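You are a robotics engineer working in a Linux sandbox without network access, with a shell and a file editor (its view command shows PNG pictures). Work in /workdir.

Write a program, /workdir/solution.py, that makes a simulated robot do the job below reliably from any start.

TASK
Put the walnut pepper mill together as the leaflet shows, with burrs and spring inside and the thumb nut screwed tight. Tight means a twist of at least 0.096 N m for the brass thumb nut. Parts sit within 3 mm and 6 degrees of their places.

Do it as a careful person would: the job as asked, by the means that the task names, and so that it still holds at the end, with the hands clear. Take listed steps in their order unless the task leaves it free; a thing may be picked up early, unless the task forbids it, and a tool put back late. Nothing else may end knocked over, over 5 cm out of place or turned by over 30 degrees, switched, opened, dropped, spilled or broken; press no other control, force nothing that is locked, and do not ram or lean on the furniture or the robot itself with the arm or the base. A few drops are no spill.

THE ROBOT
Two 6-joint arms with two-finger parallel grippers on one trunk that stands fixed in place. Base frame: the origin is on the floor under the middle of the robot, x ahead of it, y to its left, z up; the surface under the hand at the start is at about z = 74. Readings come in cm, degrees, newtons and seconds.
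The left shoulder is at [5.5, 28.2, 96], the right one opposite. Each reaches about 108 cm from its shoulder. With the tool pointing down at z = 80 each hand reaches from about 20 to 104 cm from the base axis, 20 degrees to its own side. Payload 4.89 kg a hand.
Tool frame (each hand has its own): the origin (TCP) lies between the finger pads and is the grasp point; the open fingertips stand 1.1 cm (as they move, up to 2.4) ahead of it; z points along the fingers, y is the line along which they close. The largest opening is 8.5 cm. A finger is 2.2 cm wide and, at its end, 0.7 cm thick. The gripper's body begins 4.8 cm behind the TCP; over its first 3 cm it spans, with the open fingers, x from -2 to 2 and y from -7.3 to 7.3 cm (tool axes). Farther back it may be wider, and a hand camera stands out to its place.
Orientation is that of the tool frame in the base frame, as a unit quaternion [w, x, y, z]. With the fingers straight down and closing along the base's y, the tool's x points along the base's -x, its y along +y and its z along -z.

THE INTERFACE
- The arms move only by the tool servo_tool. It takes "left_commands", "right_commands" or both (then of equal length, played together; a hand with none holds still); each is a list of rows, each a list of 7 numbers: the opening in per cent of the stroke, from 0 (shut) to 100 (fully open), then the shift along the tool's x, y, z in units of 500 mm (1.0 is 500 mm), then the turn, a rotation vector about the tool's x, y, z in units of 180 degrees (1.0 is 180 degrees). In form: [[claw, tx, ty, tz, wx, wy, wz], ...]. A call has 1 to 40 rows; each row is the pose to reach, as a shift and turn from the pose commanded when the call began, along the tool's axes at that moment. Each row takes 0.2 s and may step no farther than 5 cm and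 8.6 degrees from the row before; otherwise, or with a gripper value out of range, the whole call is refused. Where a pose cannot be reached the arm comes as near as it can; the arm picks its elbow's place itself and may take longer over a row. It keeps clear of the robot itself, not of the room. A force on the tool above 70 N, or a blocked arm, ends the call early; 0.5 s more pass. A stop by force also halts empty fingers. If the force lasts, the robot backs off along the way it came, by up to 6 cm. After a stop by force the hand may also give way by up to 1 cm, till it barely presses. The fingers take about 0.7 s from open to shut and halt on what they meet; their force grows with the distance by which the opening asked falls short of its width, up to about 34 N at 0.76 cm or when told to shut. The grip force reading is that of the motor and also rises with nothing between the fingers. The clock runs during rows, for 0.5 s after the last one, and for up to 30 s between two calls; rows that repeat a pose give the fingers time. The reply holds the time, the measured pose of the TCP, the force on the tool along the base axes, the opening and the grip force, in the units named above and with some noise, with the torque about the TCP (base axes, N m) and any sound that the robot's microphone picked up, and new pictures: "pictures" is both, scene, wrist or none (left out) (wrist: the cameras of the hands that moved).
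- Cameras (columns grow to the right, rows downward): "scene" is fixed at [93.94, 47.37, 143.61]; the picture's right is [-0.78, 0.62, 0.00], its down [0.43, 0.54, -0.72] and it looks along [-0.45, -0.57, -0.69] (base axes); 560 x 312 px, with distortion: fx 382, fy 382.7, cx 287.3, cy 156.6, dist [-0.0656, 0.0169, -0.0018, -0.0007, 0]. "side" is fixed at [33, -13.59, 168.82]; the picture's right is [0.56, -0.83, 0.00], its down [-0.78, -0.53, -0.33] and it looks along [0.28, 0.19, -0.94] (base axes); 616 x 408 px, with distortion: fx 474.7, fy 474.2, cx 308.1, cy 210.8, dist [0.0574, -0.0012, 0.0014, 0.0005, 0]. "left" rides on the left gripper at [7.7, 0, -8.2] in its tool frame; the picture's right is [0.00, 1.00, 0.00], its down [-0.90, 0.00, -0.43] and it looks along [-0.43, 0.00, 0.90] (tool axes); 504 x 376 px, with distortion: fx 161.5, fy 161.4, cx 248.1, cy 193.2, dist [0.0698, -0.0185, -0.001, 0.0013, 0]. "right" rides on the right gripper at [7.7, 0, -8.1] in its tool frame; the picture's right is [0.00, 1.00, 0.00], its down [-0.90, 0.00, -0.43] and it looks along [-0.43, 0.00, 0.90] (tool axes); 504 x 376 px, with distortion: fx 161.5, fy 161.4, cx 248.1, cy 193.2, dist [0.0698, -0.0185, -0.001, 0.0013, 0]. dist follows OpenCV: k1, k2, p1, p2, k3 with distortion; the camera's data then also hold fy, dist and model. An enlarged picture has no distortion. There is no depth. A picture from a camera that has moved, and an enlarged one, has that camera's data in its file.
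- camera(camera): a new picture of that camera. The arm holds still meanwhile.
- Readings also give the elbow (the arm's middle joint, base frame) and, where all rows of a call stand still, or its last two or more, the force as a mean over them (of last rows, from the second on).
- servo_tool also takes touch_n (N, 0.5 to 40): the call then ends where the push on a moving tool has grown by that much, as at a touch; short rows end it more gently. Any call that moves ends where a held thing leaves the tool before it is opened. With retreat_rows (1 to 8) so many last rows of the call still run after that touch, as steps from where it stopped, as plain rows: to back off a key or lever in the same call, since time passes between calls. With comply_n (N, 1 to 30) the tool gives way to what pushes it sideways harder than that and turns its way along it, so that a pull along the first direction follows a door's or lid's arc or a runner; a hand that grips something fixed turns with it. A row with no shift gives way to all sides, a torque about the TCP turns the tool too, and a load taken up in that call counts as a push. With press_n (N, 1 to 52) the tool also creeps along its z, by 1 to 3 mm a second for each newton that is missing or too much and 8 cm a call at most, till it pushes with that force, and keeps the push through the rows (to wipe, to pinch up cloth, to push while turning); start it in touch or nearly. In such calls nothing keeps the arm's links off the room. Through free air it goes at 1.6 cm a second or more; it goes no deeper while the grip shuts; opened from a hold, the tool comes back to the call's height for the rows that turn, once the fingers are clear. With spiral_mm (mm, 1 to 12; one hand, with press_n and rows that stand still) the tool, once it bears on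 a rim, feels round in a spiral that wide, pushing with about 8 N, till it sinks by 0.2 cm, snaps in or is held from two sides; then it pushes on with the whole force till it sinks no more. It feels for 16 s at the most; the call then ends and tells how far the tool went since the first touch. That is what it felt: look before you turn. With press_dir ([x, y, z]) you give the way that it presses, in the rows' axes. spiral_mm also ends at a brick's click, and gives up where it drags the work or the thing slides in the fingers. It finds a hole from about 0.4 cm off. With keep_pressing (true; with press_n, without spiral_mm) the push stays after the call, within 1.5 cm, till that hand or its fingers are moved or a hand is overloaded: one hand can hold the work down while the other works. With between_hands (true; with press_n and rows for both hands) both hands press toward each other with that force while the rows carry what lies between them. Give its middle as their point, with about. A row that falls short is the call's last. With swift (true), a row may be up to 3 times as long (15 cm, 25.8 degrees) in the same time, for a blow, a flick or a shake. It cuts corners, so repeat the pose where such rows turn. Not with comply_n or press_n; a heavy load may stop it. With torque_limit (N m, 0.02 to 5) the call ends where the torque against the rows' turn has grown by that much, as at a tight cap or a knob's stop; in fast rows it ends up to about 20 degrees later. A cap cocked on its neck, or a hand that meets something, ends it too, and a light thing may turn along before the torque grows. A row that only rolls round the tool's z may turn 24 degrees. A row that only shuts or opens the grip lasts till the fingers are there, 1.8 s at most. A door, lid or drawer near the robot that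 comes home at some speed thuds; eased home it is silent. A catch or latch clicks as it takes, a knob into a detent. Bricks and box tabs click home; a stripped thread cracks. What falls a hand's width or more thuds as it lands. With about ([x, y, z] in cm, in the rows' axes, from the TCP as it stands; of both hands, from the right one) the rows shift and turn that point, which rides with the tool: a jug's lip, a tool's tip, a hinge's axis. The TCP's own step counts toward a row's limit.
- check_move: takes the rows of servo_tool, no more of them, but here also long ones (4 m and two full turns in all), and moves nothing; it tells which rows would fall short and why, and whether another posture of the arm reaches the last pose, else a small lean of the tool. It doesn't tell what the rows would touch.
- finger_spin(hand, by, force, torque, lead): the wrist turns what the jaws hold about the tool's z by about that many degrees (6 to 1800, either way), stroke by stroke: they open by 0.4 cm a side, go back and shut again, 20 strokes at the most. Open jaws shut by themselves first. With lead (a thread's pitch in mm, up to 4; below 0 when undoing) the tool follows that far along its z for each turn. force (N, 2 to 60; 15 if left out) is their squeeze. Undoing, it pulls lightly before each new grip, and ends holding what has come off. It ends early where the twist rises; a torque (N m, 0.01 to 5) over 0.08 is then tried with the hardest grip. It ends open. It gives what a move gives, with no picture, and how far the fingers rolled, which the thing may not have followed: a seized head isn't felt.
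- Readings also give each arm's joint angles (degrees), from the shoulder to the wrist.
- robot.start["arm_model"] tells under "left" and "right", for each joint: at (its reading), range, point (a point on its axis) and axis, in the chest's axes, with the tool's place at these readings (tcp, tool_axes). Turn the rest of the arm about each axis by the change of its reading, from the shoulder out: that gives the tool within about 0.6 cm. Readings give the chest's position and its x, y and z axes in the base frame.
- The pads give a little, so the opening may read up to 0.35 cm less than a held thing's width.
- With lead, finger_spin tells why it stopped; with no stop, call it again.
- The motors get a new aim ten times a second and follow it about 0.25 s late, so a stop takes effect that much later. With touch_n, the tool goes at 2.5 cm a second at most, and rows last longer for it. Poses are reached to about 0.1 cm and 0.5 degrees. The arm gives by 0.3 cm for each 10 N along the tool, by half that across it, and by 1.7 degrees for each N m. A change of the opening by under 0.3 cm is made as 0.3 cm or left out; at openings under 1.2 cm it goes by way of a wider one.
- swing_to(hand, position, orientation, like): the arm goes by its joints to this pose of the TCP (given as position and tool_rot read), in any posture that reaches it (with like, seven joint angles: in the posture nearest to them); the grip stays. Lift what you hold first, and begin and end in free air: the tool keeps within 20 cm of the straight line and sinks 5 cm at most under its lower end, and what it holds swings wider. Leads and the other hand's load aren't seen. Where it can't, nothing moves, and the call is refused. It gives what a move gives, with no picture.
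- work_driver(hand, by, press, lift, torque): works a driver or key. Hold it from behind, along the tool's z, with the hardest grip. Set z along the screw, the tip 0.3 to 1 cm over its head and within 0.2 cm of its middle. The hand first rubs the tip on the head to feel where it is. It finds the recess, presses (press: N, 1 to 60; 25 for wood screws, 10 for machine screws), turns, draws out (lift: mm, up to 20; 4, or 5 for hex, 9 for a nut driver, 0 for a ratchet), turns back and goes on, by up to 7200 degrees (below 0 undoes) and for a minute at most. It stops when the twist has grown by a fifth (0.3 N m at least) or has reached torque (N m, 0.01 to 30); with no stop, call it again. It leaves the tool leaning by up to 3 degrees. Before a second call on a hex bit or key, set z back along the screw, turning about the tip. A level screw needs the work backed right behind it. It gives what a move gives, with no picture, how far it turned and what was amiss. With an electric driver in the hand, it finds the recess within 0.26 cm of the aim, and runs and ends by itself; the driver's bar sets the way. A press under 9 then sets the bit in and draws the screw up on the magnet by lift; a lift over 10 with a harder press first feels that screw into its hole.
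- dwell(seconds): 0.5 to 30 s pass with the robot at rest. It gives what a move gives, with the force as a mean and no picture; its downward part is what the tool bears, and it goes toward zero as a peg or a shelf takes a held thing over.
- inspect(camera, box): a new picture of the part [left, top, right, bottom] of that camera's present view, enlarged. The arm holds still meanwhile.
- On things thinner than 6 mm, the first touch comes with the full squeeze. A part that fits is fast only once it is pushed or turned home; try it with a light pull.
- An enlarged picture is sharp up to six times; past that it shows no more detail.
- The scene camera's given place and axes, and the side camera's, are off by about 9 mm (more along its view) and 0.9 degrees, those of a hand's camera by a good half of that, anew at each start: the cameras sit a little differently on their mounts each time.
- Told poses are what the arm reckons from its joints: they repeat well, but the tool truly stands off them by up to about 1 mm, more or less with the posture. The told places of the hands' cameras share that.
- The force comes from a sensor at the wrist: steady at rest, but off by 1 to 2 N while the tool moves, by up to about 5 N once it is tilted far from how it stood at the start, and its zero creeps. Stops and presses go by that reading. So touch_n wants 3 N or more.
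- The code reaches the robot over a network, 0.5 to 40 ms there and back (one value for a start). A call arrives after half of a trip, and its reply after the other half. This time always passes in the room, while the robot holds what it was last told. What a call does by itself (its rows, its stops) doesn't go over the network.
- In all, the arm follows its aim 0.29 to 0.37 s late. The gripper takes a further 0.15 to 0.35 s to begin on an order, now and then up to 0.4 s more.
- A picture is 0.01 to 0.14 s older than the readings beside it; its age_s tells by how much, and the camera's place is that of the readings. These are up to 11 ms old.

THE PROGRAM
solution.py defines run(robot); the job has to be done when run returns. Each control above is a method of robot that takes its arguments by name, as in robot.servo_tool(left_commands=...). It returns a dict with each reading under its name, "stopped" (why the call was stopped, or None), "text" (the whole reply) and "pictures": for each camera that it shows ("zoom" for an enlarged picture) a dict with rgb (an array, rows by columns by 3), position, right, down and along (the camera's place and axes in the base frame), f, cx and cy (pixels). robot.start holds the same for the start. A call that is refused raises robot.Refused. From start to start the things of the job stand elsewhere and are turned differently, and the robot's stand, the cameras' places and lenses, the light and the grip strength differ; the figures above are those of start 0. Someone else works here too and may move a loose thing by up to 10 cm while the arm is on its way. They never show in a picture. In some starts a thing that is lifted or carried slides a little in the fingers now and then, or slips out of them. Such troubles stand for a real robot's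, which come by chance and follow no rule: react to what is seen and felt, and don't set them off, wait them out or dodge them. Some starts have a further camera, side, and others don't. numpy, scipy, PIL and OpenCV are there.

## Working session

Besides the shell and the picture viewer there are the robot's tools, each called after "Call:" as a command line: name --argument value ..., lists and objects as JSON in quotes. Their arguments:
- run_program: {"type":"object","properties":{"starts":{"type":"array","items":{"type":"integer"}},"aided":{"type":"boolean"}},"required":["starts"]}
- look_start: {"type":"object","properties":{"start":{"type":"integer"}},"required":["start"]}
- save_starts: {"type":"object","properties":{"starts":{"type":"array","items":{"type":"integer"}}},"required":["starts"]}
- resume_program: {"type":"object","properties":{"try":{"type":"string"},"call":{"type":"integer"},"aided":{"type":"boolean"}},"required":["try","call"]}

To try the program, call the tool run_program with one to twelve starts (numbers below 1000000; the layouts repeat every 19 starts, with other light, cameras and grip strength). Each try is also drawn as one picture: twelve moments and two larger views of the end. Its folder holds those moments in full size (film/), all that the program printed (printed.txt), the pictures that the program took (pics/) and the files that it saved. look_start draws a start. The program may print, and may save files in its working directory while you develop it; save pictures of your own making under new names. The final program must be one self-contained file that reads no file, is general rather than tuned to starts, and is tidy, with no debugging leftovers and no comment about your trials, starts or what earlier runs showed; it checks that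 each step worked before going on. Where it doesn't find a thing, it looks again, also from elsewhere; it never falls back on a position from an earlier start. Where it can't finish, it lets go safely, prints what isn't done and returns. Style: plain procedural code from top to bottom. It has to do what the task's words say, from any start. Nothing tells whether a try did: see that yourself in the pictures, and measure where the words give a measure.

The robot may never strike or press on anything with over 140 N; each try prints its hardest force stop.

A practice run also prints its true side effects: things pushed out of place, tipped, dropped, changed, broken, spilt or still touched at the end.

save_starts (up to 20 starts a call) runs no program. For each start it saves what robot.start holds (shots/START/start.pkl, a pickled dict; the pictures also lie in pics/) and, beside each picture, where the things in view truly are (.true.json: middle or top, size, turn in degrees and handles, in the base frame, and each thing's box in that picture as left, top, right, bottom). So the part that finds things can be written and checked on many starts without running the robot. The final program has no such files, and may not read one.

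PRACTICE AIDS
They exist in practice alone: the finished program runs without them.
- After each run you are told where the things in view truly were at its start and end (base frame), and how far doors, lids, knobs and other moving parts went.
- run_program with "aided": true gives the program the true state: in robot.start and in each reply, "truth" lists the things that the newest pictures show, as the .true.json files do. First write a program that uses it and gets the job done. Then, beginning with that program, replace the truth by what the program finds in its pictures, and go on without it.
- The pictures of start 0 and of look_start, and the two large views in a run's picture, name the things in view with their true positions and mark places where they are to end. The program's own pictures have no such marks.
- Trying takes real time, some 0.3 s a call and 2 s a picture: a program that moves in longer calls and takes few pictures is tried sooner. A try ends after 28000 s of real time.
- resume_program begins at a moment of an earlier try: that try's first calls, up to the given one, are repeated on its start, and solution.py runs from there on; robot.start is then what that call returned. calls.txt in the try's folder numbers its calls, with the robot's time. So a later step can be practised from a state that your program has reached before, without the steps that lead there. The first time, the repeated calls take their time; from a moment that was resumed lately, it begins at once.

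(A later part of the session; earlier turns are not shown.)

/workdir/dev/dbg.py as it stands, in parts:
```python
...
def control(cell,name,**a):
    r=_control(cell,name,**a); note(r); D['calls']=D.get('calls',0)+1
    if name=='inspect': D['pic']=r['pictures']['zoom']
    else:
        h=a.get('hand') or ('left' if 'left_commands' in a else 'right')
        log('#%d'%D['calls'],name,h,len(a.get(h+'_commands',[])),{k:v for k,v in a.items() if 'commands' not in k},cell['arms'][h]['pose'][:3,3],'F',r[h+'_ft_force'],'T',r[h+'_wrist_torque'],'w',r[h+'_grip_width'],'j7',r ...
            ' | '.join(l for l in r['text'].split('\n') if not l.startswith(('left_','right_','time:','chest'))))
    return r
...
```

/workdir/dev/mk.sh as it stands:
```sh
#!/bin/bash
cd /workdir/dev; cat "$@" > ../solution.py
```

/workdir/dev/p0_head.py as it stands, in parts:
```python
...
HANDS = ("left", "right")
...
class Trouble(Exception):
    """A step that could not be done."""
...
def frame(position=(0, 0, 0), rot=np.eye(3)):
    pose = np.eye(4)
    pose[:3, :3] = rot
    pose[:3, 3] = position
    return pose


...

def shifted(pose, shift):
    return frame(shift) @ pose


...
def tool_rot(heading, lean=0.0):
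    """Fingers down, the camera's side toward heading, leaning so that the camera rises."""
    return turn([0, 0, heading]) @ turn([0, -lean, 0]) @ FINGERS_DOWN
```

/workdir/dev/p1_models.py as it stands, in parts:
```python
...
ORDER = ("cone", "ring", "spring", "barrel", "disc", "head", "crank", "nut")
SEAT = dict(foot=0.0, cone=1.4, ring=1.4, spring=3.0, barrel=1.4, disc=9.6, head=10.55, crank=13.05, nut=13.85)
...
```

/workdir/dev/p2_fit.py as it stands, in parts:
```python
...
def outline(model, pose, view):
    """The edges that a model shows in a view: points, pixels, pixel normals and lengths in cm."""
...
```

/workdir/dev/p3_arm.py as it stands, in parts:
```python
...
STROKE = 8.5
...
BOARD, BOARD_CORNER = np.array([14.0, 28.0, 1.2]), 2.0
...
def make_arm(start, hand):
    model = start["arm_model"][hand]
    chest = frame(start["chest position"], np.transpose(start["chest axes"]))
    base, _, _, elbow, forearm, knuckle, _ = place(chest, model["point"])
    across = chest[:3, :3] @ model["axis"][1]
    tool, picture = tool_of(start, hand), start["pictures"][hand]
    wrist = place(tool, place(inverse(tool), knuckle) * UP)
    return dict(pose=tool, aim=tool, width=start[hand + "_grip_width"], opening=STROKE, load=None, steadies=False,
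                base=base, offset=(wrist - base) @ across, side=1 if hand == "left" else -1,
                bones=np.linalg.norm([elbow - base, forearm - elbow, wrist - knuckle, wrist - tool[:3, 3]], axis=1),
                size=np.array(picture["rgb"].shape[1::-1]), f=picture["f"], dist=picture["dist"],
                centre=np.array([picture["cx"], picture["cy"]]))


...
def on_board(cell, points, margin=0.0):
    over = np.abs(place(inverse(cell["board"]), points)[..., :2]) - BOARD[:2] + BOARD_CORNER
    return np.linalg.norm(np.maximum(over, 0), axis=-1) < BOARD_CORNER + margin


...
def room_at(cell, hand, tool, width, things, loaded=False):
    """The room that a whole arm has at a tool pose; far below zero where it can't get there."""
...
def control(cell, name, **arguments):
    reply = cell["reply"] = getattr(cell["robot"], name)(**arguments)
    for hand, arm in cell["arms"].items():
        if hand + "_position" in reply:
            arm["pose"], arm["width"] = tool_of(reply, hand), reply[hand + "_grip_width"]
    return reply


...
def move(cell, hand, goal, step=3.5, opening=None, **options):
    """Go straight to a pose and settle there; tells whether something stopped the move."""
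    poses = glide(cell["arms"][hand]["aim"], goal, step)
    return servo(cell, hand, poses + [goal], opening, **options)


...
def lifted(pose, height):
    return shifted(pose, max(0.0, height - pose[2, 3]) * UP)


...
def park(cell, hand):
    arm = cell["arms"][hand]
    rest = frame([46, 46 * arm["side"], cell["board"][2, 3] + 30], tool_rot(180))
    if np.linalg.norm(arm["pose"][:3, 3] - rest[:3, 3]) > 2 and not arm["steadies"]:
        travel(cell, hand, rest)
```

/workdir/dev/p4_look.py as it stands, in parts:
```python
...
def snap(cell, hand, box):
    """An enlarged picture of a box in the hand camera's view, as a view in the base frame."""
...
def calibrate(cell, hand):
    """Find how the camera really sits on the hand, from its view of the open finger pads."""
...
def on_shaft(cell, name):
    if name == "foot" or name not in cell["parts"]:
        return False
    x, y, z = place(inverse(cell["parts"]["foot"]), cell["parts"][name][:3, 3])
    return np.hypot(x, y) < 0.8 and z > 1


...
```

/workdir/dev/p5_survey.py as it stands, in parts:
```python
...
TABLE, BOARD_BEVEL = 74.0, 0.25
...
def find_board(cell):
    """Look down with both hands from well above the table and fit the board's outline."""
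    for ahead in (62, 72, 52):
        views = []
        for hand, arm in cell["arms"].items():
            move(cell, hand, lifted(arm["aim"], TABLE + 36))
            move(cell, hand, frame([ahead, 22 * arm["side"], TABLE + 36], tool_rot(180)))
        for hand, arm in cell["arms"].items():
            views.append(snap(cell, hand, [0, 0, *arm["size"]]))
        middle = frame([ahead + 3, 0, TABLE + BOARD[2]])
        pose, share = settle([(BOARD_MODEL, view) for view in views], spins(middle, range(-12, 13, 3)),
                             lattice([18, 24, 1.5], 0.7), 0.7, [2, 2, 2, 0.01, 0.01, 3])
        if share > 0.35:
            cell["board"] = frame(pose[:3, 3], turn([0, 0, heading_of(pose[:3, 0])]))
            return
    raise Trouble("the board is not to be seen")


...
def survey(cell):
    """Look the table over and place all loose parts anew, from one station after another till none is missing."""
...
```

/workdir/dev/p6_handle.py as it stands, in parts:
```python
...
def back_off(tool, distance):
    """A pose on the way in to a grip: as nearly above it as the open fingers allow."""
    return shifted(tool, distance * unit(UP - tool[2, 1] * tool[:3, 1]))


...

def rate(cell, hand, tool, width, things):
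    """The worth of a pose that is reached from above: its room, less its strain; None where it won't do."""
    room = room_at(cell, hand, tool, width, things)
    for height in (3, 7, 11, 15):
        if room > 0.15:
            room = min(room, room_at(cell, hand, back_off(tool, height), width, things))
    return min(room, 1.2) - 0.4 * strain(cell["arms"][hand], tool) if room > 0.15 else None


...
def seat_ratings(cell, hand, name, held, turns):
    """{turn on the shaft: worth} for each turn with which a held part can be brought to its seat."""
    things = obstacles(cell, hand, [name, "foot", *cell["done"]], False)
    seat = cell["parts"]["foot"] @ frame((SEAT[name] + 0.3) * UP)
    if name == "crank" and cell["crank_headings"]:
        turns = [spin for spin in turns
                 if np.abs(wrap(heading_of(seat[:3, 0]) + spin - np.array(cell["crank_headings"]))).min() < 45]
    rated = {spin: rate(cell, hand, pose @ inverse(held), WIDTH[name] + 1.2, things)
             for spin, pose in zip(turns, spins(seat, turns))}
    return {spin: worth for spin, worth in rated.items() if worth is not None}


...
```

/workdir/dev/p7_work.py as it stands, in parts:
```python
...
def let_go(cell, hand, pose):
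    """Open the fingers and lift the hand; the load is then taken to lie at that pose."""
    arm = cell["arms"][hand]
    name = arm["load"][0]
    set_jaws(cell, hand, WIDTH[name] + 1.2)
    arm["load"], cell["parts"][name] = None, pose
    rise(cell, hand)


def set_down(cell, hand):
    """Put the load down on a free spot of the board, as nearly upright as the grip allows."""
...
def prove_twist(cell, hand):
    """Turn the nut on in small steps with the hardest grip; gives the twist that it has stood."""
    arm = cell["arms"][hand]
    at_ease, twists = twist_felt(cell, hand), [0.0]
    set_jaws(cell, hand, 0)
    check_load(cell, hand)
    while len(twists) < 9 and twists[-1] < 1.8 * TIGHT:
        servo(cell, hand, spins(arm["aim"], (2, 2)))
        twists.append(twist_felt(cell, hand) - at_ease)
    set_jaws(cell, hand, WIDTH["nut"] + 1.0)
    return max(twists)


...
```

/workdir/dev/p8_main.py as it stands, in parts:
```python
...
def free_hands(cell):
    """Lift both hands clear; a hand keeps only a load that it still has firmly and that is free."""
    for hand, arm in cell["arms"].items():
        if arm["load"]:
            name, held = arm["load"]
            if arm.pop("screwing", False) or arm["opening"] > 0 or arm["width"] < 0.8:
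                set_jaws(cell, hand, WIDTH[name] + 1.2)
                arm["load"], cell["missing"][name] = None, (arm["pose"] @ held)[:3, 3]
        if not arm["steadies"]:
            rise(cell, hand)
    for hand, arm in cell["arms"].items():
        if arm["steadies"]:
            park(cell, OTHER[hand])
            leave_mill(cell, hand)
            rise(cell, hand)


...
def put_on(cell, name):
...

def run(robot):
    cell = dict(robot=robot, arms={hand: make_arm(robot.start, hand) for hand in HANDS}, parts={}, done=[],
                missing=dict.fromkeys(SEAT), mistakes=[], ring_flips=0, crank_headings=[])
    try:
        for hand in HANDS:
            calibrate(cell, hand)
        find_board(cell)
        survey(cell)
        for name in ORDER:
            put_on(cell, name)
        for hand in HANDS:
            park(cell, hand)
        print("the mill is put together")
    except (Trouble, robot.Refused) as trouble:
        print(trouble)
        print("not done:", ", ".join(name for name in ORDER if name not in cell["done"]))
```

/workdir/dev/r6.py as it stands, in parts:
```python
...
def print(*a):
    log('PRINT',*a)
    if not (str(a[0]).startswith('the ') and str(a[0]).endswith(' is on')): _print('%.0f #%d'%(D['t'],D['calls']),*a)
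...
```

View /workdir/pics/s.png

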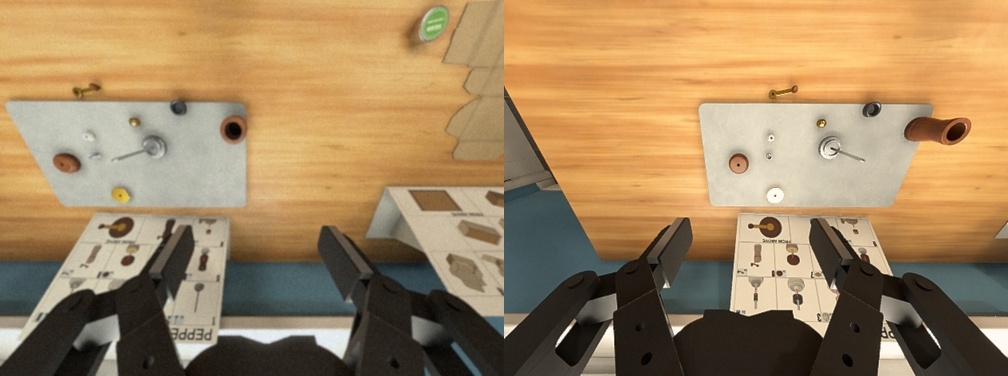

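```bash
cd /workdir/dev; python - <<'E'
import re
def sub(f,a,b,n=1):
    s=open(f).read(); assert s.count(a)>=1,(f,a); open(f,'w').write(s.replace(a,b) if n==0 else s.replace(a,b,n))
sub('p3_arm.py',"return np.linalg.norm(np.maximum(over, 0), axis=-1) < BOARD_CORNER + margin",
 "return np.linalg.norm(np.maximum(over, 0), axis=-1) + np.minimum(over.max(-1), 0) < BOARD_CORNER + margin")
sub('p3_arm.py',"""    reply = cell["reply"] = getattr(cell["robot"], name)(**arguments)
""","""    try:
        reply = getattr(cell["robot"], name)(**arguments)
    except cell["robot"].Refused as refusal:
        raise Trouble("%s was refused: %s" % (name, refusal))
""")
sub('p3_arm.py',"opening=STROKE, load=None, steadies=False,\n                base=base,","opening=STROKE, load=None,\n                steadies=False, screwing=False, base=base,")
sub('p0_head.py',"def shifted(pose, shift):\n    return frame(shift) @ pose","def shifted(pose, by):\n    return frame(by) @ pose")
sub('p4_look.py',"""    if name == "foot" or name not in cell["parts"]:""","""    if name == "foot" or not {name, "foot"} <= cell["parts"].keys():""")
sub('p6_handle.py',"""def rate(cell, hand, tool, width, things):""","""def rate(cell, hand, tool, width, things, loaded=False):""")
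sub('p6_handle.py',"""room_at(cell, hand, back_off(tool, height), width, things))""","""room_at(cell, hand, back_off(tool, height), width, things, loaded))""")
sub('p7_work.py',"""WIDTH[name] + 1.2, things)
            if worth is not None:
                places""","""WIDTH[name] + 1.2, things, True)
            if worth is not None:
                places""")
sub('p7_work.py',"""    arm["load"], cell["parts"][name] = None, pose
""","""    arm["load"], arm["screwing"], cell["parts"][name] = None, False, pose
""")
sub('p8_main.py',"""            if arm.pop("screwing", False) or""","""            if arm["screwing"] or""")
sub('p8_main.py',"""                arm["load"], cell["missing"][name] = None, (arm["pose"] @ held)[:3, 3]""","""                arm["load"], arm["screwing"], cell["missing"][name] = None, False, (arm["pose"] @ held)[:3, 3]""")
s=open('p8_main.py').read()
s=s[:s.index('def run(robot)')]+'''def withdraw(cell):
    """Put down whatever is still held and take both hands out of the way."""
    for step, hand in ((step, hand) for step in ("free", "set down", "park") for hand in HANDS):
        try:
            if step == "free":
                free_hands(cell)
            elif step == "park":
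                park(cell, hand)
            elif cell["arms"][hand]["load"]:
                set_down(cell, hand)
        except Trouble as trouble:
            print(trouble)


def run(robot):
    cell = dict(robot=robot, arms={hand: make_arm(robot.start, hand) for hand in HANDS}, parts={}, done=[],
                missing=dict.fromkeys(SEAT), mistakes=[], ring_flips=0, crank_headings=[])
    try:
        find_board(cell)
        survey(cell)
        for name in ORDER:
            put_on(cell, name)
    except Trouble as trouble:
        print(trouble)
    if "board" in cell:
        withdraw(cell)
    undone = [name for name in ORDER if name not in cell["done"]]
    print("not done: " + ", ".join(undone) if undone else "the mill is put together")
'''
open('p8_main.py','w').write(s)
sub('p5_survey.py','''    """Look down with both hands from well above the table and fit the board's outline."""
    for ahead in (62, 72, 52):
        views = []
        for hand, arm in cell["arms"].items():
            move(cell, hand, lifted(arm["aim"], TABLE + 36))
            move(cell, hand, frame([ahead, 22 * arm["side"], TABLE + 36], tool_rot(180)))
        for hand, arm in cell["arms"].items():
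            views.append(snap(cell, hand, [0, 0, *arm["size"]]))
''','''    """Look down with both hands from well above the table, check their cameras and fit the board's outline."""
    for ahead in (62, 72, 52):
        for hand, arm in cell["arms"].items():
            move(cell, hand, lifted(arm["aim"], TABLE + 36))
            move(cell, hand, frame([ahead, 22 * arm["side"], TABLE + 36], tool_rot(180)))
        if not all([calibrate(cell, hand) for hand in HANDS]):
            continue
        views = [snap(cell, hand, [0, 0, *arm["size"]]) for hand, arm in cell["arms"].items()]
''')
E
grep -n "calibrate\|fit \[\]" ../runs/018_start0/log.txt | cut -c1-200
```

```text
4:1.3    fit [] [1, 2] 0.83 [ 0.44  0.57 -0.66] z [ 0.01 -1.   -0.  ] yaw 0.4
5:1.3 == calibrate ['left'] -> True
9:2.8    fit [] [3, 4] 0.84 [ 0.56 -0.12  0.05] z [ 0.01 -1.    0.  ] yaw 0.4
10:2.8 == calibrate ['right'] -> True
17:8.4    fit [] [5, 6] 0.87 [65.74 -7.09 75.19] z [ 0. -0.  1.] yaw 0.0
```

```bash
cd /workdir/dev; sed -i "s/if not l.startswith(('left_','right_','time:','chest'))/if not l.startswith(('left_','right_','time:','chest')) and 'joints allow' not in l/" dbg.py; ./mk.sh p[0-9]_*.py dbg.py r6.py
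```

```text
(no output)
```

Call:
run_program --starts '[0]' --aided true

```text
start 0: the program ran to its end; ended at 852 s after 357 calls; force stops 0; side effects: none; picture: runs/019_start0/film.png
truly, at the start (base frame, cm): mill foot middle [61.8, -2.1, 82.6], turned 85.0 degrees; white cone burr middle [59.4, -17.4, 76.0], turned -50.0 degrees; grey ring burr middle [53.1, 5.6, 76.1], turned 170.0 degrees; steel spring middle [64.0, -17.7, 76.4], turned -45.0 degrees; walnut barrel middle [57.3, 18.5, 79.6], turned 161.0 degrees; brass bearing disc middle [75.5, -15.3, 75.7], turned -63.0 degrees; walnut mill head middle [66.0, -25.6, 76.4], turned -66.0 degrees; brass crank middle [49.6, -15.1, 75.1], turned 100.0 degrees; brass thumb nut middle [56.1, -5.4, 76.1], turned -23.0 degrees; grey plastic board middle [65.8, -7.0, 74.6], turned -90.0 degrees; pepper mill leaflet middle [92.7, -5.8, 87.3], turned -92.0 degrees
truly, at the end (base frame, cm): mill foot middle [61.7, -2.0, 82.6], turned 83.0 degrees; white cone burr middle [61.7, -2.1, 77.4], turned -97.0 degrees; grey ring burr middle [61.7, -2.1, 77.5], turned 176.0 degrees; steel spring middle [61.7, -2.0, 79.4], turned -75.0 degrees; walnut barrel middle [61.7, -2.1, 81.0], turned 126.0 degrees; brass bearing disc middle [61.7, -2.0, 85.3], turned -51.0 degrees; walnut mill head middle [61.7, -2.0, 87.0], turned -47.0 degrees; brass crank middle [61.9, 0.3, 89.3], turned 84.0 degrees; brass thumb nut middle [61.7, -2.0, 90.1], turned -30.0 degrees; herb rub tin middle [38.8, 56.5, 75.2], turned -79.0 degrees; brown gift box right inner wall middle [39.5, 65.8, 74.1], turned to -0.0 degrees (shut 90.0, open 0.0); brown gift box right wall top middle [39.5, 68.8, 74.1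], turned to -0.0 degrees (shut 90.0, open 0.0); brown gift box right outer wall middle [39.5, 71.9, 74.1], turned to -0.0 degrees (shut 90.0, open 0.0); brown gift box right back ear middle [47.3, 72.8, 74.1], turned to 0.0 degrees (shut 90.0, open 0.0); brown gift box right lid wing middle [55.2, 73.8, 74.1], turned to 0.0 degrees (shut 90.0, open 0.0); brown gift box right front ear middle [31.7, 72.8, 74.1], turned to -0.0 degrees (shut 90.0, open 0.0)
truly, parts that move: brown gift box right inner wall turns from 90 (shut) to 0 (open) degrees: -0 at the start, -0 to -0 on the way, -0 at the end; brown gift box right wall top turns from 90 (shut) to 0 (open) degrees: -0 at the start, -0 to -0 on the way, -0 at the end; brown gift box right outer wall turns from 90 (shut) to 0 (open) degrees: -0 at the start, -0 to -0 on the way, -0 at the end; brown gift box right back ear turns from 90 (shut) to 0 (open) degrees: 0 at the start, 0 to 0 on the way, 0 at the end; brown gift box right lid wing turns from 90 (shut) to 0 (open) degrees: 0 at the start, 0 to 0 on the way, 0 at the end; brown gift box right front ear turns from 90 (shut) to 0 (open) degrees: -0 at the start, -0 to -0 on the way, -0 at the end
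824 #345 the nut stands a twist of 0.16 N m
852 #357 the mill is put together
```

View /workdir/runs/019_start0/film.png

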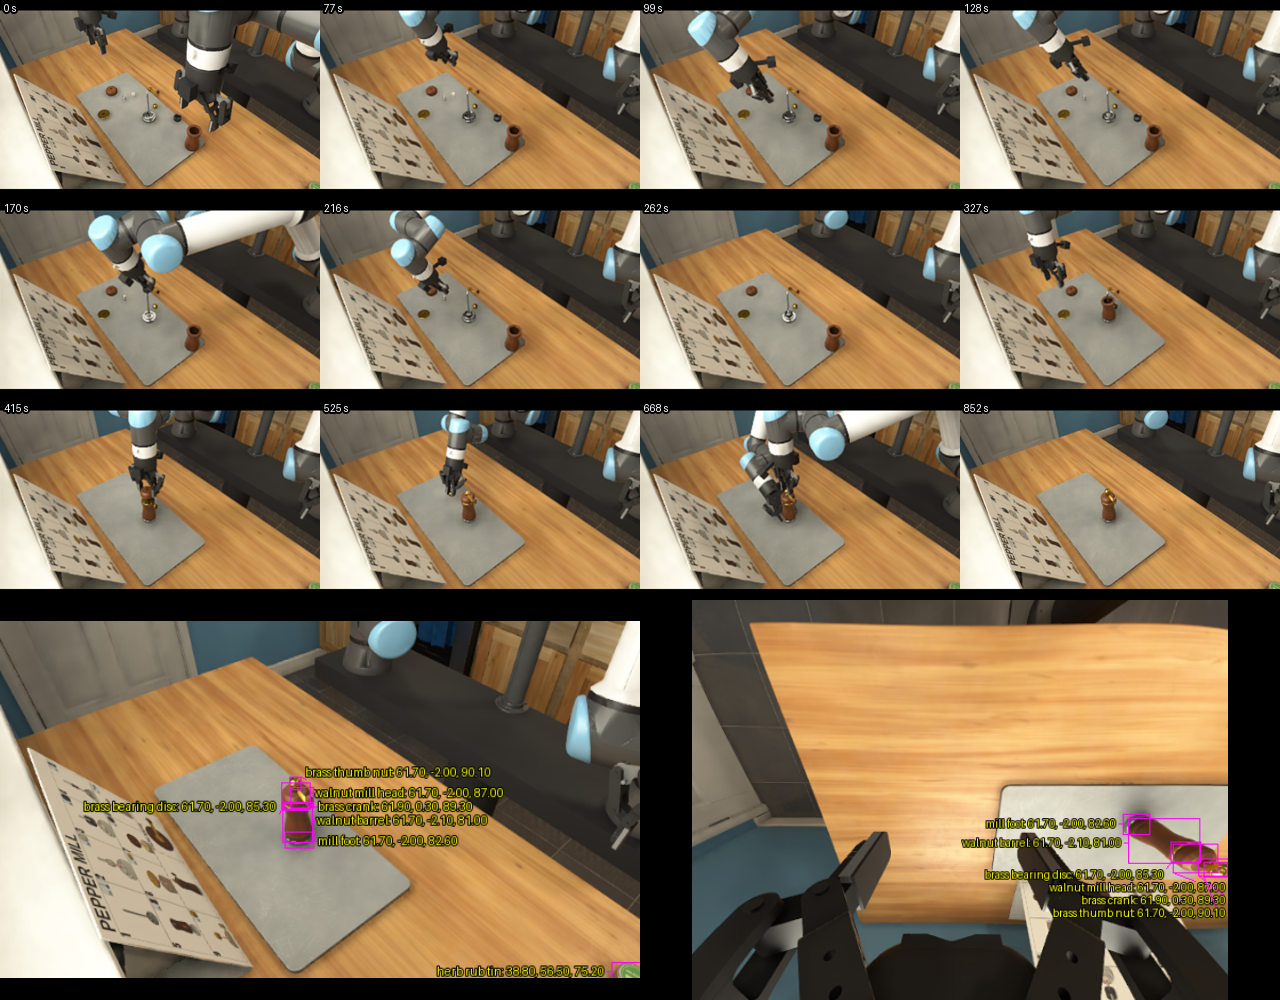

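```bash
cd /workdir/runs/019_start0; grep -v "servo_tool\|view \|guesses\|dwell" log.txt | cut -c1-170 | head -130; grep -n "touch\b\|stopped\|Stopped\|grown" log.txt | cut -c1-220 | grep -v "{'touch_n': [0-9.]*} .*j7 [-0-9.]*  $" | head
```

```text
6.6    fit [] [1, 2] 0.82 [ 0.4   0.56 -0.65] z [ 0.01 -1.   -0.  ] yaw 0.4
6.6 == calibrate ['left'] -> True
8.1    fit [] [3, 4] 0.86 [ 0.56 -0.12  0.05] z [ 0.01 -1.    0.  ] yaw 0.4
8.1 == calibrate ['right'] -> True
8.1    fit [] [5, 6] 0.87 [65.73 -7.1  75.21] z [ 0. -0.  1.] yaw 0.0
44.6 checkpoint cone 28
44.6 == stands_well [] -> True
77.5    rest cone [19] 0.65 [ 59.36 -17.41  75.21] z [-0.  0.  1.] yaw 127.8
87.1    fit ['cone'] [19, 20] 0.67 [ 59.39 -17.42  75.22] z [-0. -0.  1.] yaw 128.5
93.4    fit ['cone'] [21] 0.67 [-0.91  0.    2.53] z [ 0.46 -0.   -0.89] yaw 76.0
93.4    fit ['cone'] [21] 0.67 [-0.91  0.    2.53] z [ 0.46 -0.   -0.89] yaw 76.0
101.9    fit ['foot'] [22, 23] 0.63 [61.8  -2.13 75.22] z [-0. -0.  1.] yaw 81.4
101.9    fit ['cone'] [24] 0.67 [-0.9   0.    2.51] z [ 0.47 -0.01 -0.88] yaw 75.9
101.9    fit ['cone'] [24] 0.67 [-0.9   0.    2.51] z [ 0.47 -0.01 -0.88] yaw 75.9
101.9 == lowest_release ['right', 'cone'] -> 2.3000000000000007
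127.5    fit [] [25, 26] 0.58 [61.82 -2.16 75.17] z [0.   0.01 1.  ] yaw 84.5
127.5    fit [] [25, 26] 0.58 [61.82 -2.16 75.17] z [0.01 0.01 1.  ] yaw 84.5
127.5 == find_on_shaft ['right', 'cone'] -> -0.07575008045631071
127.5 PRINT the cone is on
127.5 checkpoint ring 56
142.0    rest ring [27] 0.65 [53.05  5.62 75.21] z [ 0. -0.  1.] yaw 0.2
151.3    fit ['ring'] [27, 28] 0.66 [53.05  5.58 75.19] z [ 0.01 -0.    1.  ] yaw -0.8
151.3 teeth 1.0
151.3 teeth 0
158.1    fit ['ring'] [29] 0.76 [-1.22 -0.    2.95] z [ 0.46  0.   -0.89] yaw -179.5
158.1    fit ['ring'] [29] 0.76 [-1.22 -0.    2.95] z [ 0.46  0.   -0.89] yaw -179.0
166.8    fit ['mill with cone'] [30, 31] 0.52 [61.73 -2.11 75.2 ] z [ 0. -0.  1.] yaw 84.9
166.8    fit ['ring'] [32] 0.79 [-1.22 -0.    2.95] z [ 0.46  0.   -0.89] yaw -178.7
166.8    fit ['ring'] [32] 0.79 [-1.22 -0.    2.95] z [ 0.46  0.   -0.89] yaw -178.7
166.8 == lowest_release ['left', 'ring'] -> 1.7500000000000002
192.9    fit [] [33, 34] 0.59 [61.72 -2.19 75.27] z [ 0.01 -0.    1.  ] yaw 85.0
192.9    fit [] [33, 34] 0.59 [61.72 -2.19 75.27] z [ 0.01 -0.    1.  ] yaw 85.1
192.9 == find_on_shaft ['left', 'ring'] -> 0.05979339063892164
192.9 PRINT the ring is on
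192.9 checkpoint spring 87
206.7    rest spring [35] 0.75 [ 64.   -17.73  75.16] z [0. 0. 1.] yaw -0.0
215.7    fit ['spring'] [35, 36] 0.67 [ 64.   -17.74  75.16] z [0. 0. 1.] yaw -0.0
222.3    fit ['spring'] [37] 0.58 [-1.22 -0.01  3.25] z [ 0.45  0.   -0.89] yaw -162.8
222.3    fit ['spring'] [37] 0.58 [-2.21 -0.    4.02] z [ 0.58  0.   -0.81] yaw -161.6
230.1    fit ['mill with ring'] [38, 39] 0.60 [61.79 -2.16 75.2 ] z [0. 0. 1.] yaw 84.7
230.1    fit ['spring'] [40] 0.63 [-1.29 -0.01  3.34] z [ 0.43  0.01 -0.9 ] yaw -162.7
230.1    fit ['spring'] [40] 0.63 [-1.29 -0.01  3.34] z [ 0.43  0.01 -0.9 ] yaw -162.7
230.1 == lowest_release ['right', 'spring'] -> 3.0
254.2    fit [] [41, 42] 0.58 [61.66 -2.15 75.24] z [0.02 0.01 1.  ] yaw 84.6
254.2    fit [] [41, 42] 0.58 [61.66 -2.15 75.25] z [0.02 0.01 1.  ] yaw 84.6
254.2 == find_on_shaft ['right', 'spring'] -> 0.040179551849632844
254.2 PRINT the spring is on
254.2 checkpoint barrel 116
264.7    rest barrel [43] 0.73 [57.22 18.52 75.19] z [ 0. -0.  1.] yaw 0.1
270.4    fit ['barrel'] [43, 44] 0.73 [57.21 18.52 75.17] z [ 0. -0.  1.] yaw -0.1
277.0    fit ['barrel'] [45] 0.73 [-0.09 -0.01  9.67] z [-0.  0. -1.] yaw 164.9
277.0    fit ['barrel'] [45] 0.73 [-0.09 -0.01  9.67] z [-0.  0. -1.] yaw 164.9
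286.2    fit ['mill with spring'] [46, 47] 0.50 [61.75 -2.07 75.12] z [0. 0. 1.] yaw 84.4
286.2    fit ['barrel'] [48] 0.75 [-0.08 -0.01  9.65] z [ 0.  0. -1.] yaw 164.3
286.2    fit ['barrel'] [48] 0.75 [-0.08 -0.01  9.65] z [ 0.  0. -1.] yaw 164.3
286.2 == lowest_release ['left', 'barrel'] -> 1.4
310.3    fit [] [49, 50] 0.61 [61.75 -2.01 75.19] z [-0. -0.  1.] yaw 84.8
310.3    fit [] [49, 50] 0.61 [61.75 -2.01 75.19] z [-0. -0.  1.] yaw 84.9
310.3 == find_on_shaft ['left', 'barrel'] -> 0.05704243014530741
310.3 PRINT the barrel is on
310.3 checkpoint disc 146
324.2    rest disc [51] 0.64 [ 75.51 -15.38  75.21] z [0. 0. 1.] yaw 0.0
333.6    fit ['disc'] [51, 52] 0.69 [ 75.5  -15.34  75.17] z [0.01 0.   1.  ] yaw -1.0
340.6    fit ['disc'] [53] 0.72 [-0.03 -0.    2.6 ] z [ 0.01  0.   -1.  ] yaw -163.3
340.6    fit ['disc'] [53] 0.72 [-0.05 -0.    2.61] z [ 0.01  0.   -1.  ] yaw -163.3
348.5    fit ['mill with barrel'] [54, 55] 0.56 [61.76 -2.1  75.15] z [ 0. -0.  1.] yaw 84.6
348.5    fit ['disc'] [56] 0.74 [-0.03 -0.01  2.6 ] z [ 0.01  0.   -1.  ] yaw -163.0
348.5    fit ['disc'] [56] 0.74 [-0.04 -0.01  2.61] z [ 0.01  0.   -1.  ] yaw -163.1
348.5 == lowest_release ['right', 'disc'] -> 9.900000000000004
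372.0    fit [] [57, 58] 0.68 [61.42 -1.92 75.19] z [ 0.04 -0.02  1.  ] yaw 84.1
372.0    fit [] [57, 58] 0.68 [61.39 -2.01 75.2 ] z [ 0.04 -0.01  1.  ] yaw 84.9
372.0 == find_on_shaft ['right', 'disc'] -> 0.044267850749585946
372.0 PRINT the disc is on
372.0 checkpoint head 177
380.8    rest head [59] 0.78 [ 65.99 -25.63  75.21] z [0.01 0.   1.  ] yaw 0.1
390.1    fit ['head'] [59, 60] 0.72 [ 65.97 -25.66  75.25] z [0.01 0.01 1.  ] yaw 1.5
397.5    fit ['head'] [61] 0.75 [ 0.03 -0.    2.58] z [-0.  0. -1.] yaw 178.5
397.5    fit ['head'] [61] 0.75 [ 0.03 -0.    2.58] z [-0.  0. -1.] yaw 178.5
405.8    fit ['mill with disc'] [62, 63] 0.57 [61.76 -2.07 75.24] z [ 0. -0.  1.] yaw 83.5
405.8    fit ['head'] [64] 0.66 [ 0.03 -0.01  2.64] z [-0.01  0.   -1.  ] yaw 177.7
405.8    fit ['head'] [64] 0.66 [ 0.03 -0.01  2.64] z [-0.01  0.   -1.  ] yaw 177.7
405.8 == lowest_release ['right', 'head'] -> 10.55
426.0    fit [] [65, 66] 0.64 [61.64 -2.05 75.29] z [ 0.01 -0.    1.  ] yaw 82.9
426.0    fit [] [65, 66] 0.64 [61.64 -2.04 75.29] z [ 0.01 -0.    1.  ] yaw 82.6
426.0 == find_on_shaft ['right', 'head'] -> 0.10064753588205733
426.0 PRINT the head is on
426.0 checkpoint crank 206
439.9    rest crank [67] 0.71 [ 49.91 -17.36  74.89] z [ 0.03 -0.1   0.99] yaw 100.3
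449.9    fit ['crank'] [67, 68] 0.71 [ 49.96 -17.41  74.08] z [ 0.01 -0.03  1.  ] yaw 100.3
456.9    fit ['crank'] [69] 0.66 [-1.08 -0.02  2.66] z [ 0.47  0.02 -0.88] yaw 63.7
456.9    fit ['crank'] [69] 0.66 [-1.08 -0.02  2.65] z [ 0.47  0.03 -0.88] yaw 63.8
465.4    fit ['mill with head'] [70, 71] 0.53 [61.74 -2.05 75.2 ] z [ 0. -0.  1.] yaw 83.9
465.4    fit ['crank'] [72] 0.68 [-1.08 -0.02  2.64] z [ 0.48  0.03 -0.88] yaw 63.9
465.4    fit ['crank'] [72] 0.68 [-1.08 -0.02  2.64] z [ 0.48  0.03 -0.88] yaw 63.9
465.4 == lowest_release ['right', 'crank'] -> 13.05
482.5    fit [] [73, 74] 0.63 [61.7  -4.26 75.73] z [0.   0.16 0.99] yaw 84.9
482.5    fit [] [73, 74] 0.63 [61.71 -4.26 75.73] z [0.   0.16 0.99] yaw 84.9
482.5 == find_on_shaft ['right', 'crank'] -> 0.3867340597317188
482.5 PRINT the crank is on
482.5 checkpoint nut 233
494.5    rest nut [75] 0.81 [56.05 -5.47 75.22] z [-0. -0.  1.] yaw 0.2
503.7    fit ['nut'] [75, 76] 0.72 [56.04 -5.46 75.22] z [-0. -0.  1.] yaw 0.0
510.5    fit ['nut'] [77] 0.64 [ 0.77 -0.01  2.69] z [-0.37  0.   -0.93] yaw -148.9
510.5    fit ['nut'] [77] 0.64 [ 0.77 -0.01  2.69] z [-0.37  0.   -0.93] yaw -148.9
534.3 == shift ['nut'] -> None
534.3 checkpoint nut 249
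544.3    rest nut [78] 0.84 [ 60.54 -16.96  75.21] z [0. 0. 1.] yaw 0.1
552.7    fit ['nut'] [78, 79] 0.76 [ 60.55 -16.97  75.22] z [-0.  0.  1.] yaw 0.3
559.2    fit ['nut'] [80] 0.58 [-0.14 -0.01  2.74] z [ 0.05  0.01 -1.  ] yaw 134.7
559.2    fit ['nut'] [80] 0.58 [-0.14 -0.01  2.74] z [ 0.05  0.01 -1.  ] yaw 134.7
593.5    fit ['mill with crank'] [81, 82] 0.40 [61.66 -2.02 75.4 ] z [0. 0. 1.] yaw 85.2
593.5    fit ['nut'] [83] 0.57 [-0.1  -0.    2.69] z [ 0.04 -0.   -1.  ] yaw 132.9
593.5    fit ['nut'] [83] 0.57 [-0.1  -0.    2.69] z [ 0.04 -0.   -1.  ] yaw 132.9
668.2 #280 finger_spin left 0 {'hand': 'left', 'by': 1080, 'force': 20, 'torque': 0.1824, 'lead': np.float64(0.8)} [61.81 -2.16 92.17] F [0.1, 0.4, 0.2] T [-0.03, 0.01, 0
674.8 == spin_nut ['left'] -> False
739.0 #284 finger_spin left 0 {'hand': 'left', 'by': 1080, 'force': 20, 'torque': 0.1824, 'lead': np.float64(0.8)} [61.87 -2.21 91.99] F [-0.3, 0.3, 0.0] T [-0.03, -0.06,
745.6 == spin_nut ['left'] -> False
762.5 #288 finger_spin left 0 {'hand': 'left', 'by': 1080, 'force': 20, 'torque': 0.1824, 'lead': np.float64(0.8)} [61.77 -2.17 91.98] F [0.0, 0.5, -0.2] T [-0.06, 0.0, 0
766.5 == spin_nut ['left'] -> True
823.5 == prove_twist ['left'] -> 0.16399999999999998
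823.5 PRINT the nut stands a twist of 0.16 N m
847.7    fit [] [84, 85] 0.62 [61.81 -2.04 75.23] z [-0.01 -0.    1.  ] yaw 81.8
847.7    fit [] [84, 85] 0.62 [61.8  -2.04 75.23] z [-0.01 -0.    1.  ] yaw 83.0
847.7 == find_on_shaft ['left', 'nut'] -> -0.1475526004482557
847.7 PRINT the nut is on
852.5 PRINT the mill is put together
284:419.4 #200 servo_tool right 14 {'touch_n': 4} [61.78 -2.07 88.49] F [0.5, -2.1, 0.6] T [0.22, -0.02, 0.01] w 5.21 j7 3.8 stopped in row 14 (right hand): the force on the tool changed by as much as was asked; the comm
394:604.3 #279 servo_tool left 14 {'touch_n': 4} [61.74 -2.05 92.31] F [-0.5, 0.5, 0.6] T [-0.09, -0.08, 0.03] w 1.98 j7 -11.7 stopped in row 14 (left hand): the force on the tool changed by as much as was asked; the com
405:762.5 #288 finger_spin left 0 {'hand': 'left', 'by': 1080, 'force': 20, 'torque': 0.1824, 'lead': np.float64(0.8)} [61.77 -2.17 91.98] F [0.0, 0.5, -0.2] T [-0.06, 0.0, 0.02] w 3.0 j7 -69.1 the twist at the wrist ros
```

```bash
cd /workdir/runs/019_start0; sed -n 385,480p log.txt | cut -c1-330 | sed 's/servo_tool/st/; s/; the command.*//' | awk '{ if ($3=="dwell") {printf "%s ", $0 ~ /T \[/ ? substr($0, index($0,"T ["), 24) : ""; d=1} else { if(d) print ""; d=0; print } }'
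```

```text
593.5    fit ['mill with crank'] [81, 82] 0.40 [61.66 -2.02 75.4 ] z [0. 0. 1.] yaw 85.2
593.5 #273 view 83 left [214. 197. 298. 260.]
593.5    fit ['nut'] [83] 0.57 [-0.1  -0.    2.69] z [ 0.04 -0.   -1.  ] yaw 132.9
593.5    fit ['nut'] [83] 0.57 [-0.1  -0.    2.69] z [ 0.04 -0.   -1.  ] yaw 132.9
596.2 #274 st left 4 {} [61.78 -2.06 94.39] F [0.0, -0.6, -0.2] T [0.07, -0.01, 0.01] w 1.98 j7 -11.3  
597.5 #275 st left 3 {} [61.76 -2.05 93.23] F [-0.8, 1.0, 0.1] T [-0.14, -0.12, 0.02] w 1.98 j7 -11.3  
598.7 #276 st left 3 {} [61.66 -2.   93.24] F [0.0, 0.2, 0.4] T [-0.03, 0.0, 0.01] w 1.98 j7 -11.3  
600.0 #277 st left 3 {} [61.75 -2.03 93.27] F [-0.3, 0.3, -0.7] T [-0.02, -0.04, 0.0] w 1.98 j7 -11.3  
601.1 #278 st left 2 {'touch_n': 4} [61.73 -2.02 93.15] F [-0.4, 0.3, 0.0] T [-0.04, -0.05, 0.02] w 1.98 j7 -11.3  
604.3 #279 st left 14 {'touch_n': 4} [61.74 -2.05 92.31] F [-0.5, 0.5, 0.6] T [-0.09, -0.08, 0.03] w 1.98 j7 -11.7 stopped in row 14 (left hand): the force on the tool changed by as much as was asked
668.2 #280 finger_spin left 0 {'hand': 'left', 'by': 1080, 'force': 20, 'torque': 0.1824, 'lead': np.float64(0.8)} [61.81 -2.16 92.17] F [0.1, 0.4, 0.2] T [-0.03, 0.01, 0.01] w 3.0 j7 -150.7  fingers rolled: 1040.0 | strokes: 7
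669.4 #281 st left 3 {} [61.81 -2.16 92.18] F [-0.3, 0.3, 0.2] T [-0.02, -0.04, 0.01] w 3.0 j7 -150.7  
673.7 #282 st left 18 {} [61.81 -2.15 92.18] F [-0.2, 0.5, 0.0] T [-0.07, -0.05, 0.03] w 3.0 j7 -15.7  
674.8 #283 st left 2 {} [61.81 -2.15 92.19] F [0.0, 0.6, -0.3] T [-0.07, 0.01, 0.02] w 3.0 j7 -0.1  
674.8 == spin_nut ['left'] -> False
739.0 #284 finger_spin left 0 {'hand': 'left', 'by': 1080, 'force': 20, 'torque': 0.1824, 'lead': np.float64(0.8)} [61.87 -2.21 91.99] F [-0.3, 0.3, 0.0] T [-0.03, -0.06, 0.0] w 3.0 j7 -150.1  fingers rolled: 1050.0 | strokes: 7
740.3 #285 st left 3 {} [61.87 -2.21 91.99] F [-0.4, 0.4, 0.0] T [-0.04, -0.07, 0.0] w 3.0 j7 -150.1  
744.6 #286 st left 18 {} [61.89 -2.21 92.  ] F [-0.6, 0.1, -0.2] T [-0.01, -0.1, -0.02] w 3.0 j7 -16.0  
745.6 #287 st left 2 {} [61.87 -2.21 91.99] F [-0.1, 0.7, 0.4] T [-0.09, -0.02, 0.01] w 3.0 j7 -0.3  
745.6 == spin_nut ['left'] -> False
762.5 #288 finger_spin left 0 {'hand': 'left', 'by': 1080, 'force': 20, 'torque': 0.1824, 'lead': np.float64(0.8)} [61.77 -2.17 91.98] F [0.0, 0.5, -0.2] T [-0.06, 0.0, 0.02] w 3.0 j7 -69.1 the twist at the wrist rose to the torque asked for fingers rolled: 107.0 | strokes: 3 | stopped: the twist at the wrist rose to the torque 
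763.8 #289 st left 3 {} [61.77 -2.17 91.97] F [0.6, 0.7, 0.0] T [-0.09, 0.09, 0.02] w 3.0 j7 -69.1  
766.5 #290 st left 10 {} [61.77 -2.16 91.97] F [-0.1, -0.1, 0.4] T [0.05, -0.02, 0.02] w 3.0 j7 0.1  
766.5 == spin_nut ['left'] -> True
T [-0.06, -0.06, -0.09]  T [-0.04, -0.07, -0.12]  T [-0.08, -0.06, -0.14]  T [-0.07, -0.05, -0.05]  T [-0.06, -0.05, -0.08]  
773.4 #296 st left 3 {} [61.78 -2.15 91.98] F [0.1, 0.4, 0.5] T [0.02, -0.03, 0.02] w 2.01 j7 0.0  
774.4 #297 st left 2 {} [61.78 -2.15 91.98] F [-0.2, 0.2, -0.5] T [0.0, -0.02, 0.23] w 2.01 j7 -1.7  
T [-0.1, -0.04, -0.28] w T [-0.12, -0.04, -0.27]  T [-0.07, -0.02, -0.26]  T [-0.09, -0.03, -0.26]  T [-0.09, -0.05, -0.33]  
780.5 #303 st left 2 {} [61.78 -2.15 91.98] F [-0.1, 0.1, -0.4] T [-0.05, 0.0, 0.19] w 2.01 j7 -3.8  
T [-0.12, -0.02, -0.26]  T [-0.1, -0.05, -0.3] w  T [-0.09, 0.0, -0.2] w 5 T [-0.07, 0.0, -0.29] w  T [-0.11, -0.01, -0.23]  
786.6 #309 st left 2 {} [61.78 -2.15 91.98] F [0.0, 0.0, 0.1] T [-0.04, 0.0, 0.18] w 2.01 j7 -5.6  
T [-0.09, -0.06, -0.21]  T [-0.14, -0.07, -0.31]  T [-0.09, -0.03, -0.19]  T [-0.11, -0.05, -0.2] w T [-0.1, -0.07, -0.2] w  
792.7 #315 st left 2 {} [61.77 -2.15 91.98] F [0.6, 0.3, 0.2] T [-0.08, 0.03, 0.16] w 2.01 j7 -7.8  
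T [-0.12, -0.05, -0.21]  T [-0.12, 0.0, -0.18] w  T [-0.12, 0.01, -0.23] w T [-0.08, -0.02, -0.26]  T [-0.1, 0.0, -0.26] w 5 
798.8 #321 st left 2 {} [61.77 -2.15 91.98] F [0.4, 0.6, 0.1] T [-0.11, 0.03, 0.13] w 1.98 j7 -9.7  
T [-0.1, -0.02, -0.23] w T [-0.12, -0.01, -0.26]  T [-0.07, -0.01, -0.18]  T [-0.1, -0.02, -0.17] w T [-0.1, 0.02, -0.19] w  
804.9 #327 st left 2 {} [61.77 -2.15 91.97] F [-0.2, -0.2, -0.3] T [0.01, -0.02, 0.13] w 1.98 j7 -11.7  
T [-0.16, -0.04, -0.14]  T [-0.11, 0.0, -0.17] w  T [-0.1, 0.0, -0.14] w 5 T [-0.08, 0.0, -0.18] w  T [-0.09, 0.02, -0.22] w 
811.0 #333 st left 2 {} [61.77 -2.15 91.97] F [-0.1, 0.1, 0.1] T [-0.03, -0.02, 0.1] w 1.98 j7 -13.7  
T [-0.09, 0.02, -0.17] w T [-0.11, -0.03, -0.1] w T [-0.11, 0.02, -0.19] w T [-0.1, -0.02, -0.11] w T [-0.13, 0.01, -0.23] w 
817.1 #339 st left 2 {} [61.77 -2.15 91.97] F [0.5, -0.4, -0.1] T [0.01, 0.0, 0.1] w 1.98 j7 -15.7  
T [-0.13, -0.01, -0.19]  T [-0.12, -0.03, -0.16]  T [-0.14, -0.02, -0.15]  T [-0.11, -0.01, -0.17]  T [-0.09, -0.02, -0.18]  
823.5 #345 st left 3 {} [61.76 -2.15 91.97] F [0.2, 0.1, 0.1] T [0.0, 0.02, 0.03] w 3.04 j7 -15.8  
823.5 == prove_twist ['left'] -> 0.16399999999999998
823.5 PRINT the nut stands a twist of 0.16 N m
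824.8 #346 st left 3 {} [61.77 -2.15 91.97] F [0.1, -0.1, -0.4] T [0.04, 0.01, 0.02] w 3.04 j7 -15.8  
826.1 #347 st left 3 {} [61.78 -2.14 94.51] F [-0.1, 0.7, -0.8] T [-0.07, -0.02, 0.0] w 3.04 j7 -15.8  
830.0 #348 st left 16 {} [ 46.05  46.03 105.29] F [-0.2, 0.2, -0.1] T [-0.02, -0.04, 0.0] w 3.04 j7 -25.2  
831.9 #349 st right 3 {} [61.81 -2.95 77.23] F [-0.5, 0.8, 0.2] T [-0.12, -0.01, -0.09] w 8.51 j7 89.5  
834.5 #350 st right 10 {} [ 62.48 -10.91  78.04] F [0.0, 1.2, 0.0] T [-0.11, 0.07, -0.05] w 8.51 j7 74.2  
837.5 #351 st right 11 {} [ 62.47 -10.82  94.35] F [-0.1, 0.6, -0.1] T [-0.07, 0.02, -0.06] w 8.51 j7 74.4  
842.0 #352 st right 19 {} [ 45.94 -45.87 105.19] F [-0.1, -0.4, 0.9] T [0.06, 0.0, 0.01] w 8.51 j7 -25.0  
845.3 #353 st left 13 {} [ 62.7    9.86 105.22] F [-0.2, 0.8, -0.3] T [-0.1, -0.03, 0.01] w 3.04 j7 17.6  
845.3 #354 view 84 left [121. 134. 205. 197.]
847.7 #355 st left 8 {} [ 62.7  -12.61 105.2 ] F [-0.6, 0.1, -0.3] T [-0.01, -0.09, 0.0] w 3.04 j7 34.0  
847.7 #356 view 85 left [289. 135. 373. 198.]
847.7    fit [] [84, 85] 0.62 [61.81 -2.04 75.23] z [-0.01 -0.    1.  ] yaw 81.8
847.7    fit [] [84, 85] 0.62 [61.8  -2.04 75.23] z [-0.01 -0.    1.  ] yaw 83.0
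847.7 == find_on_shaft ['left', 'nut'] -> -0.1475526004482557
847.7 PRINT the nut is on
```

```bash
cd /workdir/dev; sed -i 's/while len(twists) < 9 and twists\[-1\] < 1.8 \* TIGHT:/while len(twists) < 7 and twists[-1] < 1.5 * TIGHT:/' p7_work.py; sed -i "s/h=a.get('hand') or ('left' if 'left_commands' in a else 'right')/h=D['h']=a.get('hand') or ('left' if 'left_commands' in a else 'right' if 'right_commands' in a else D['h'])/" dbg.py; ./mk.sh p[0-9]_*.py dbg.py r6.py
```

```text
(no output)
```

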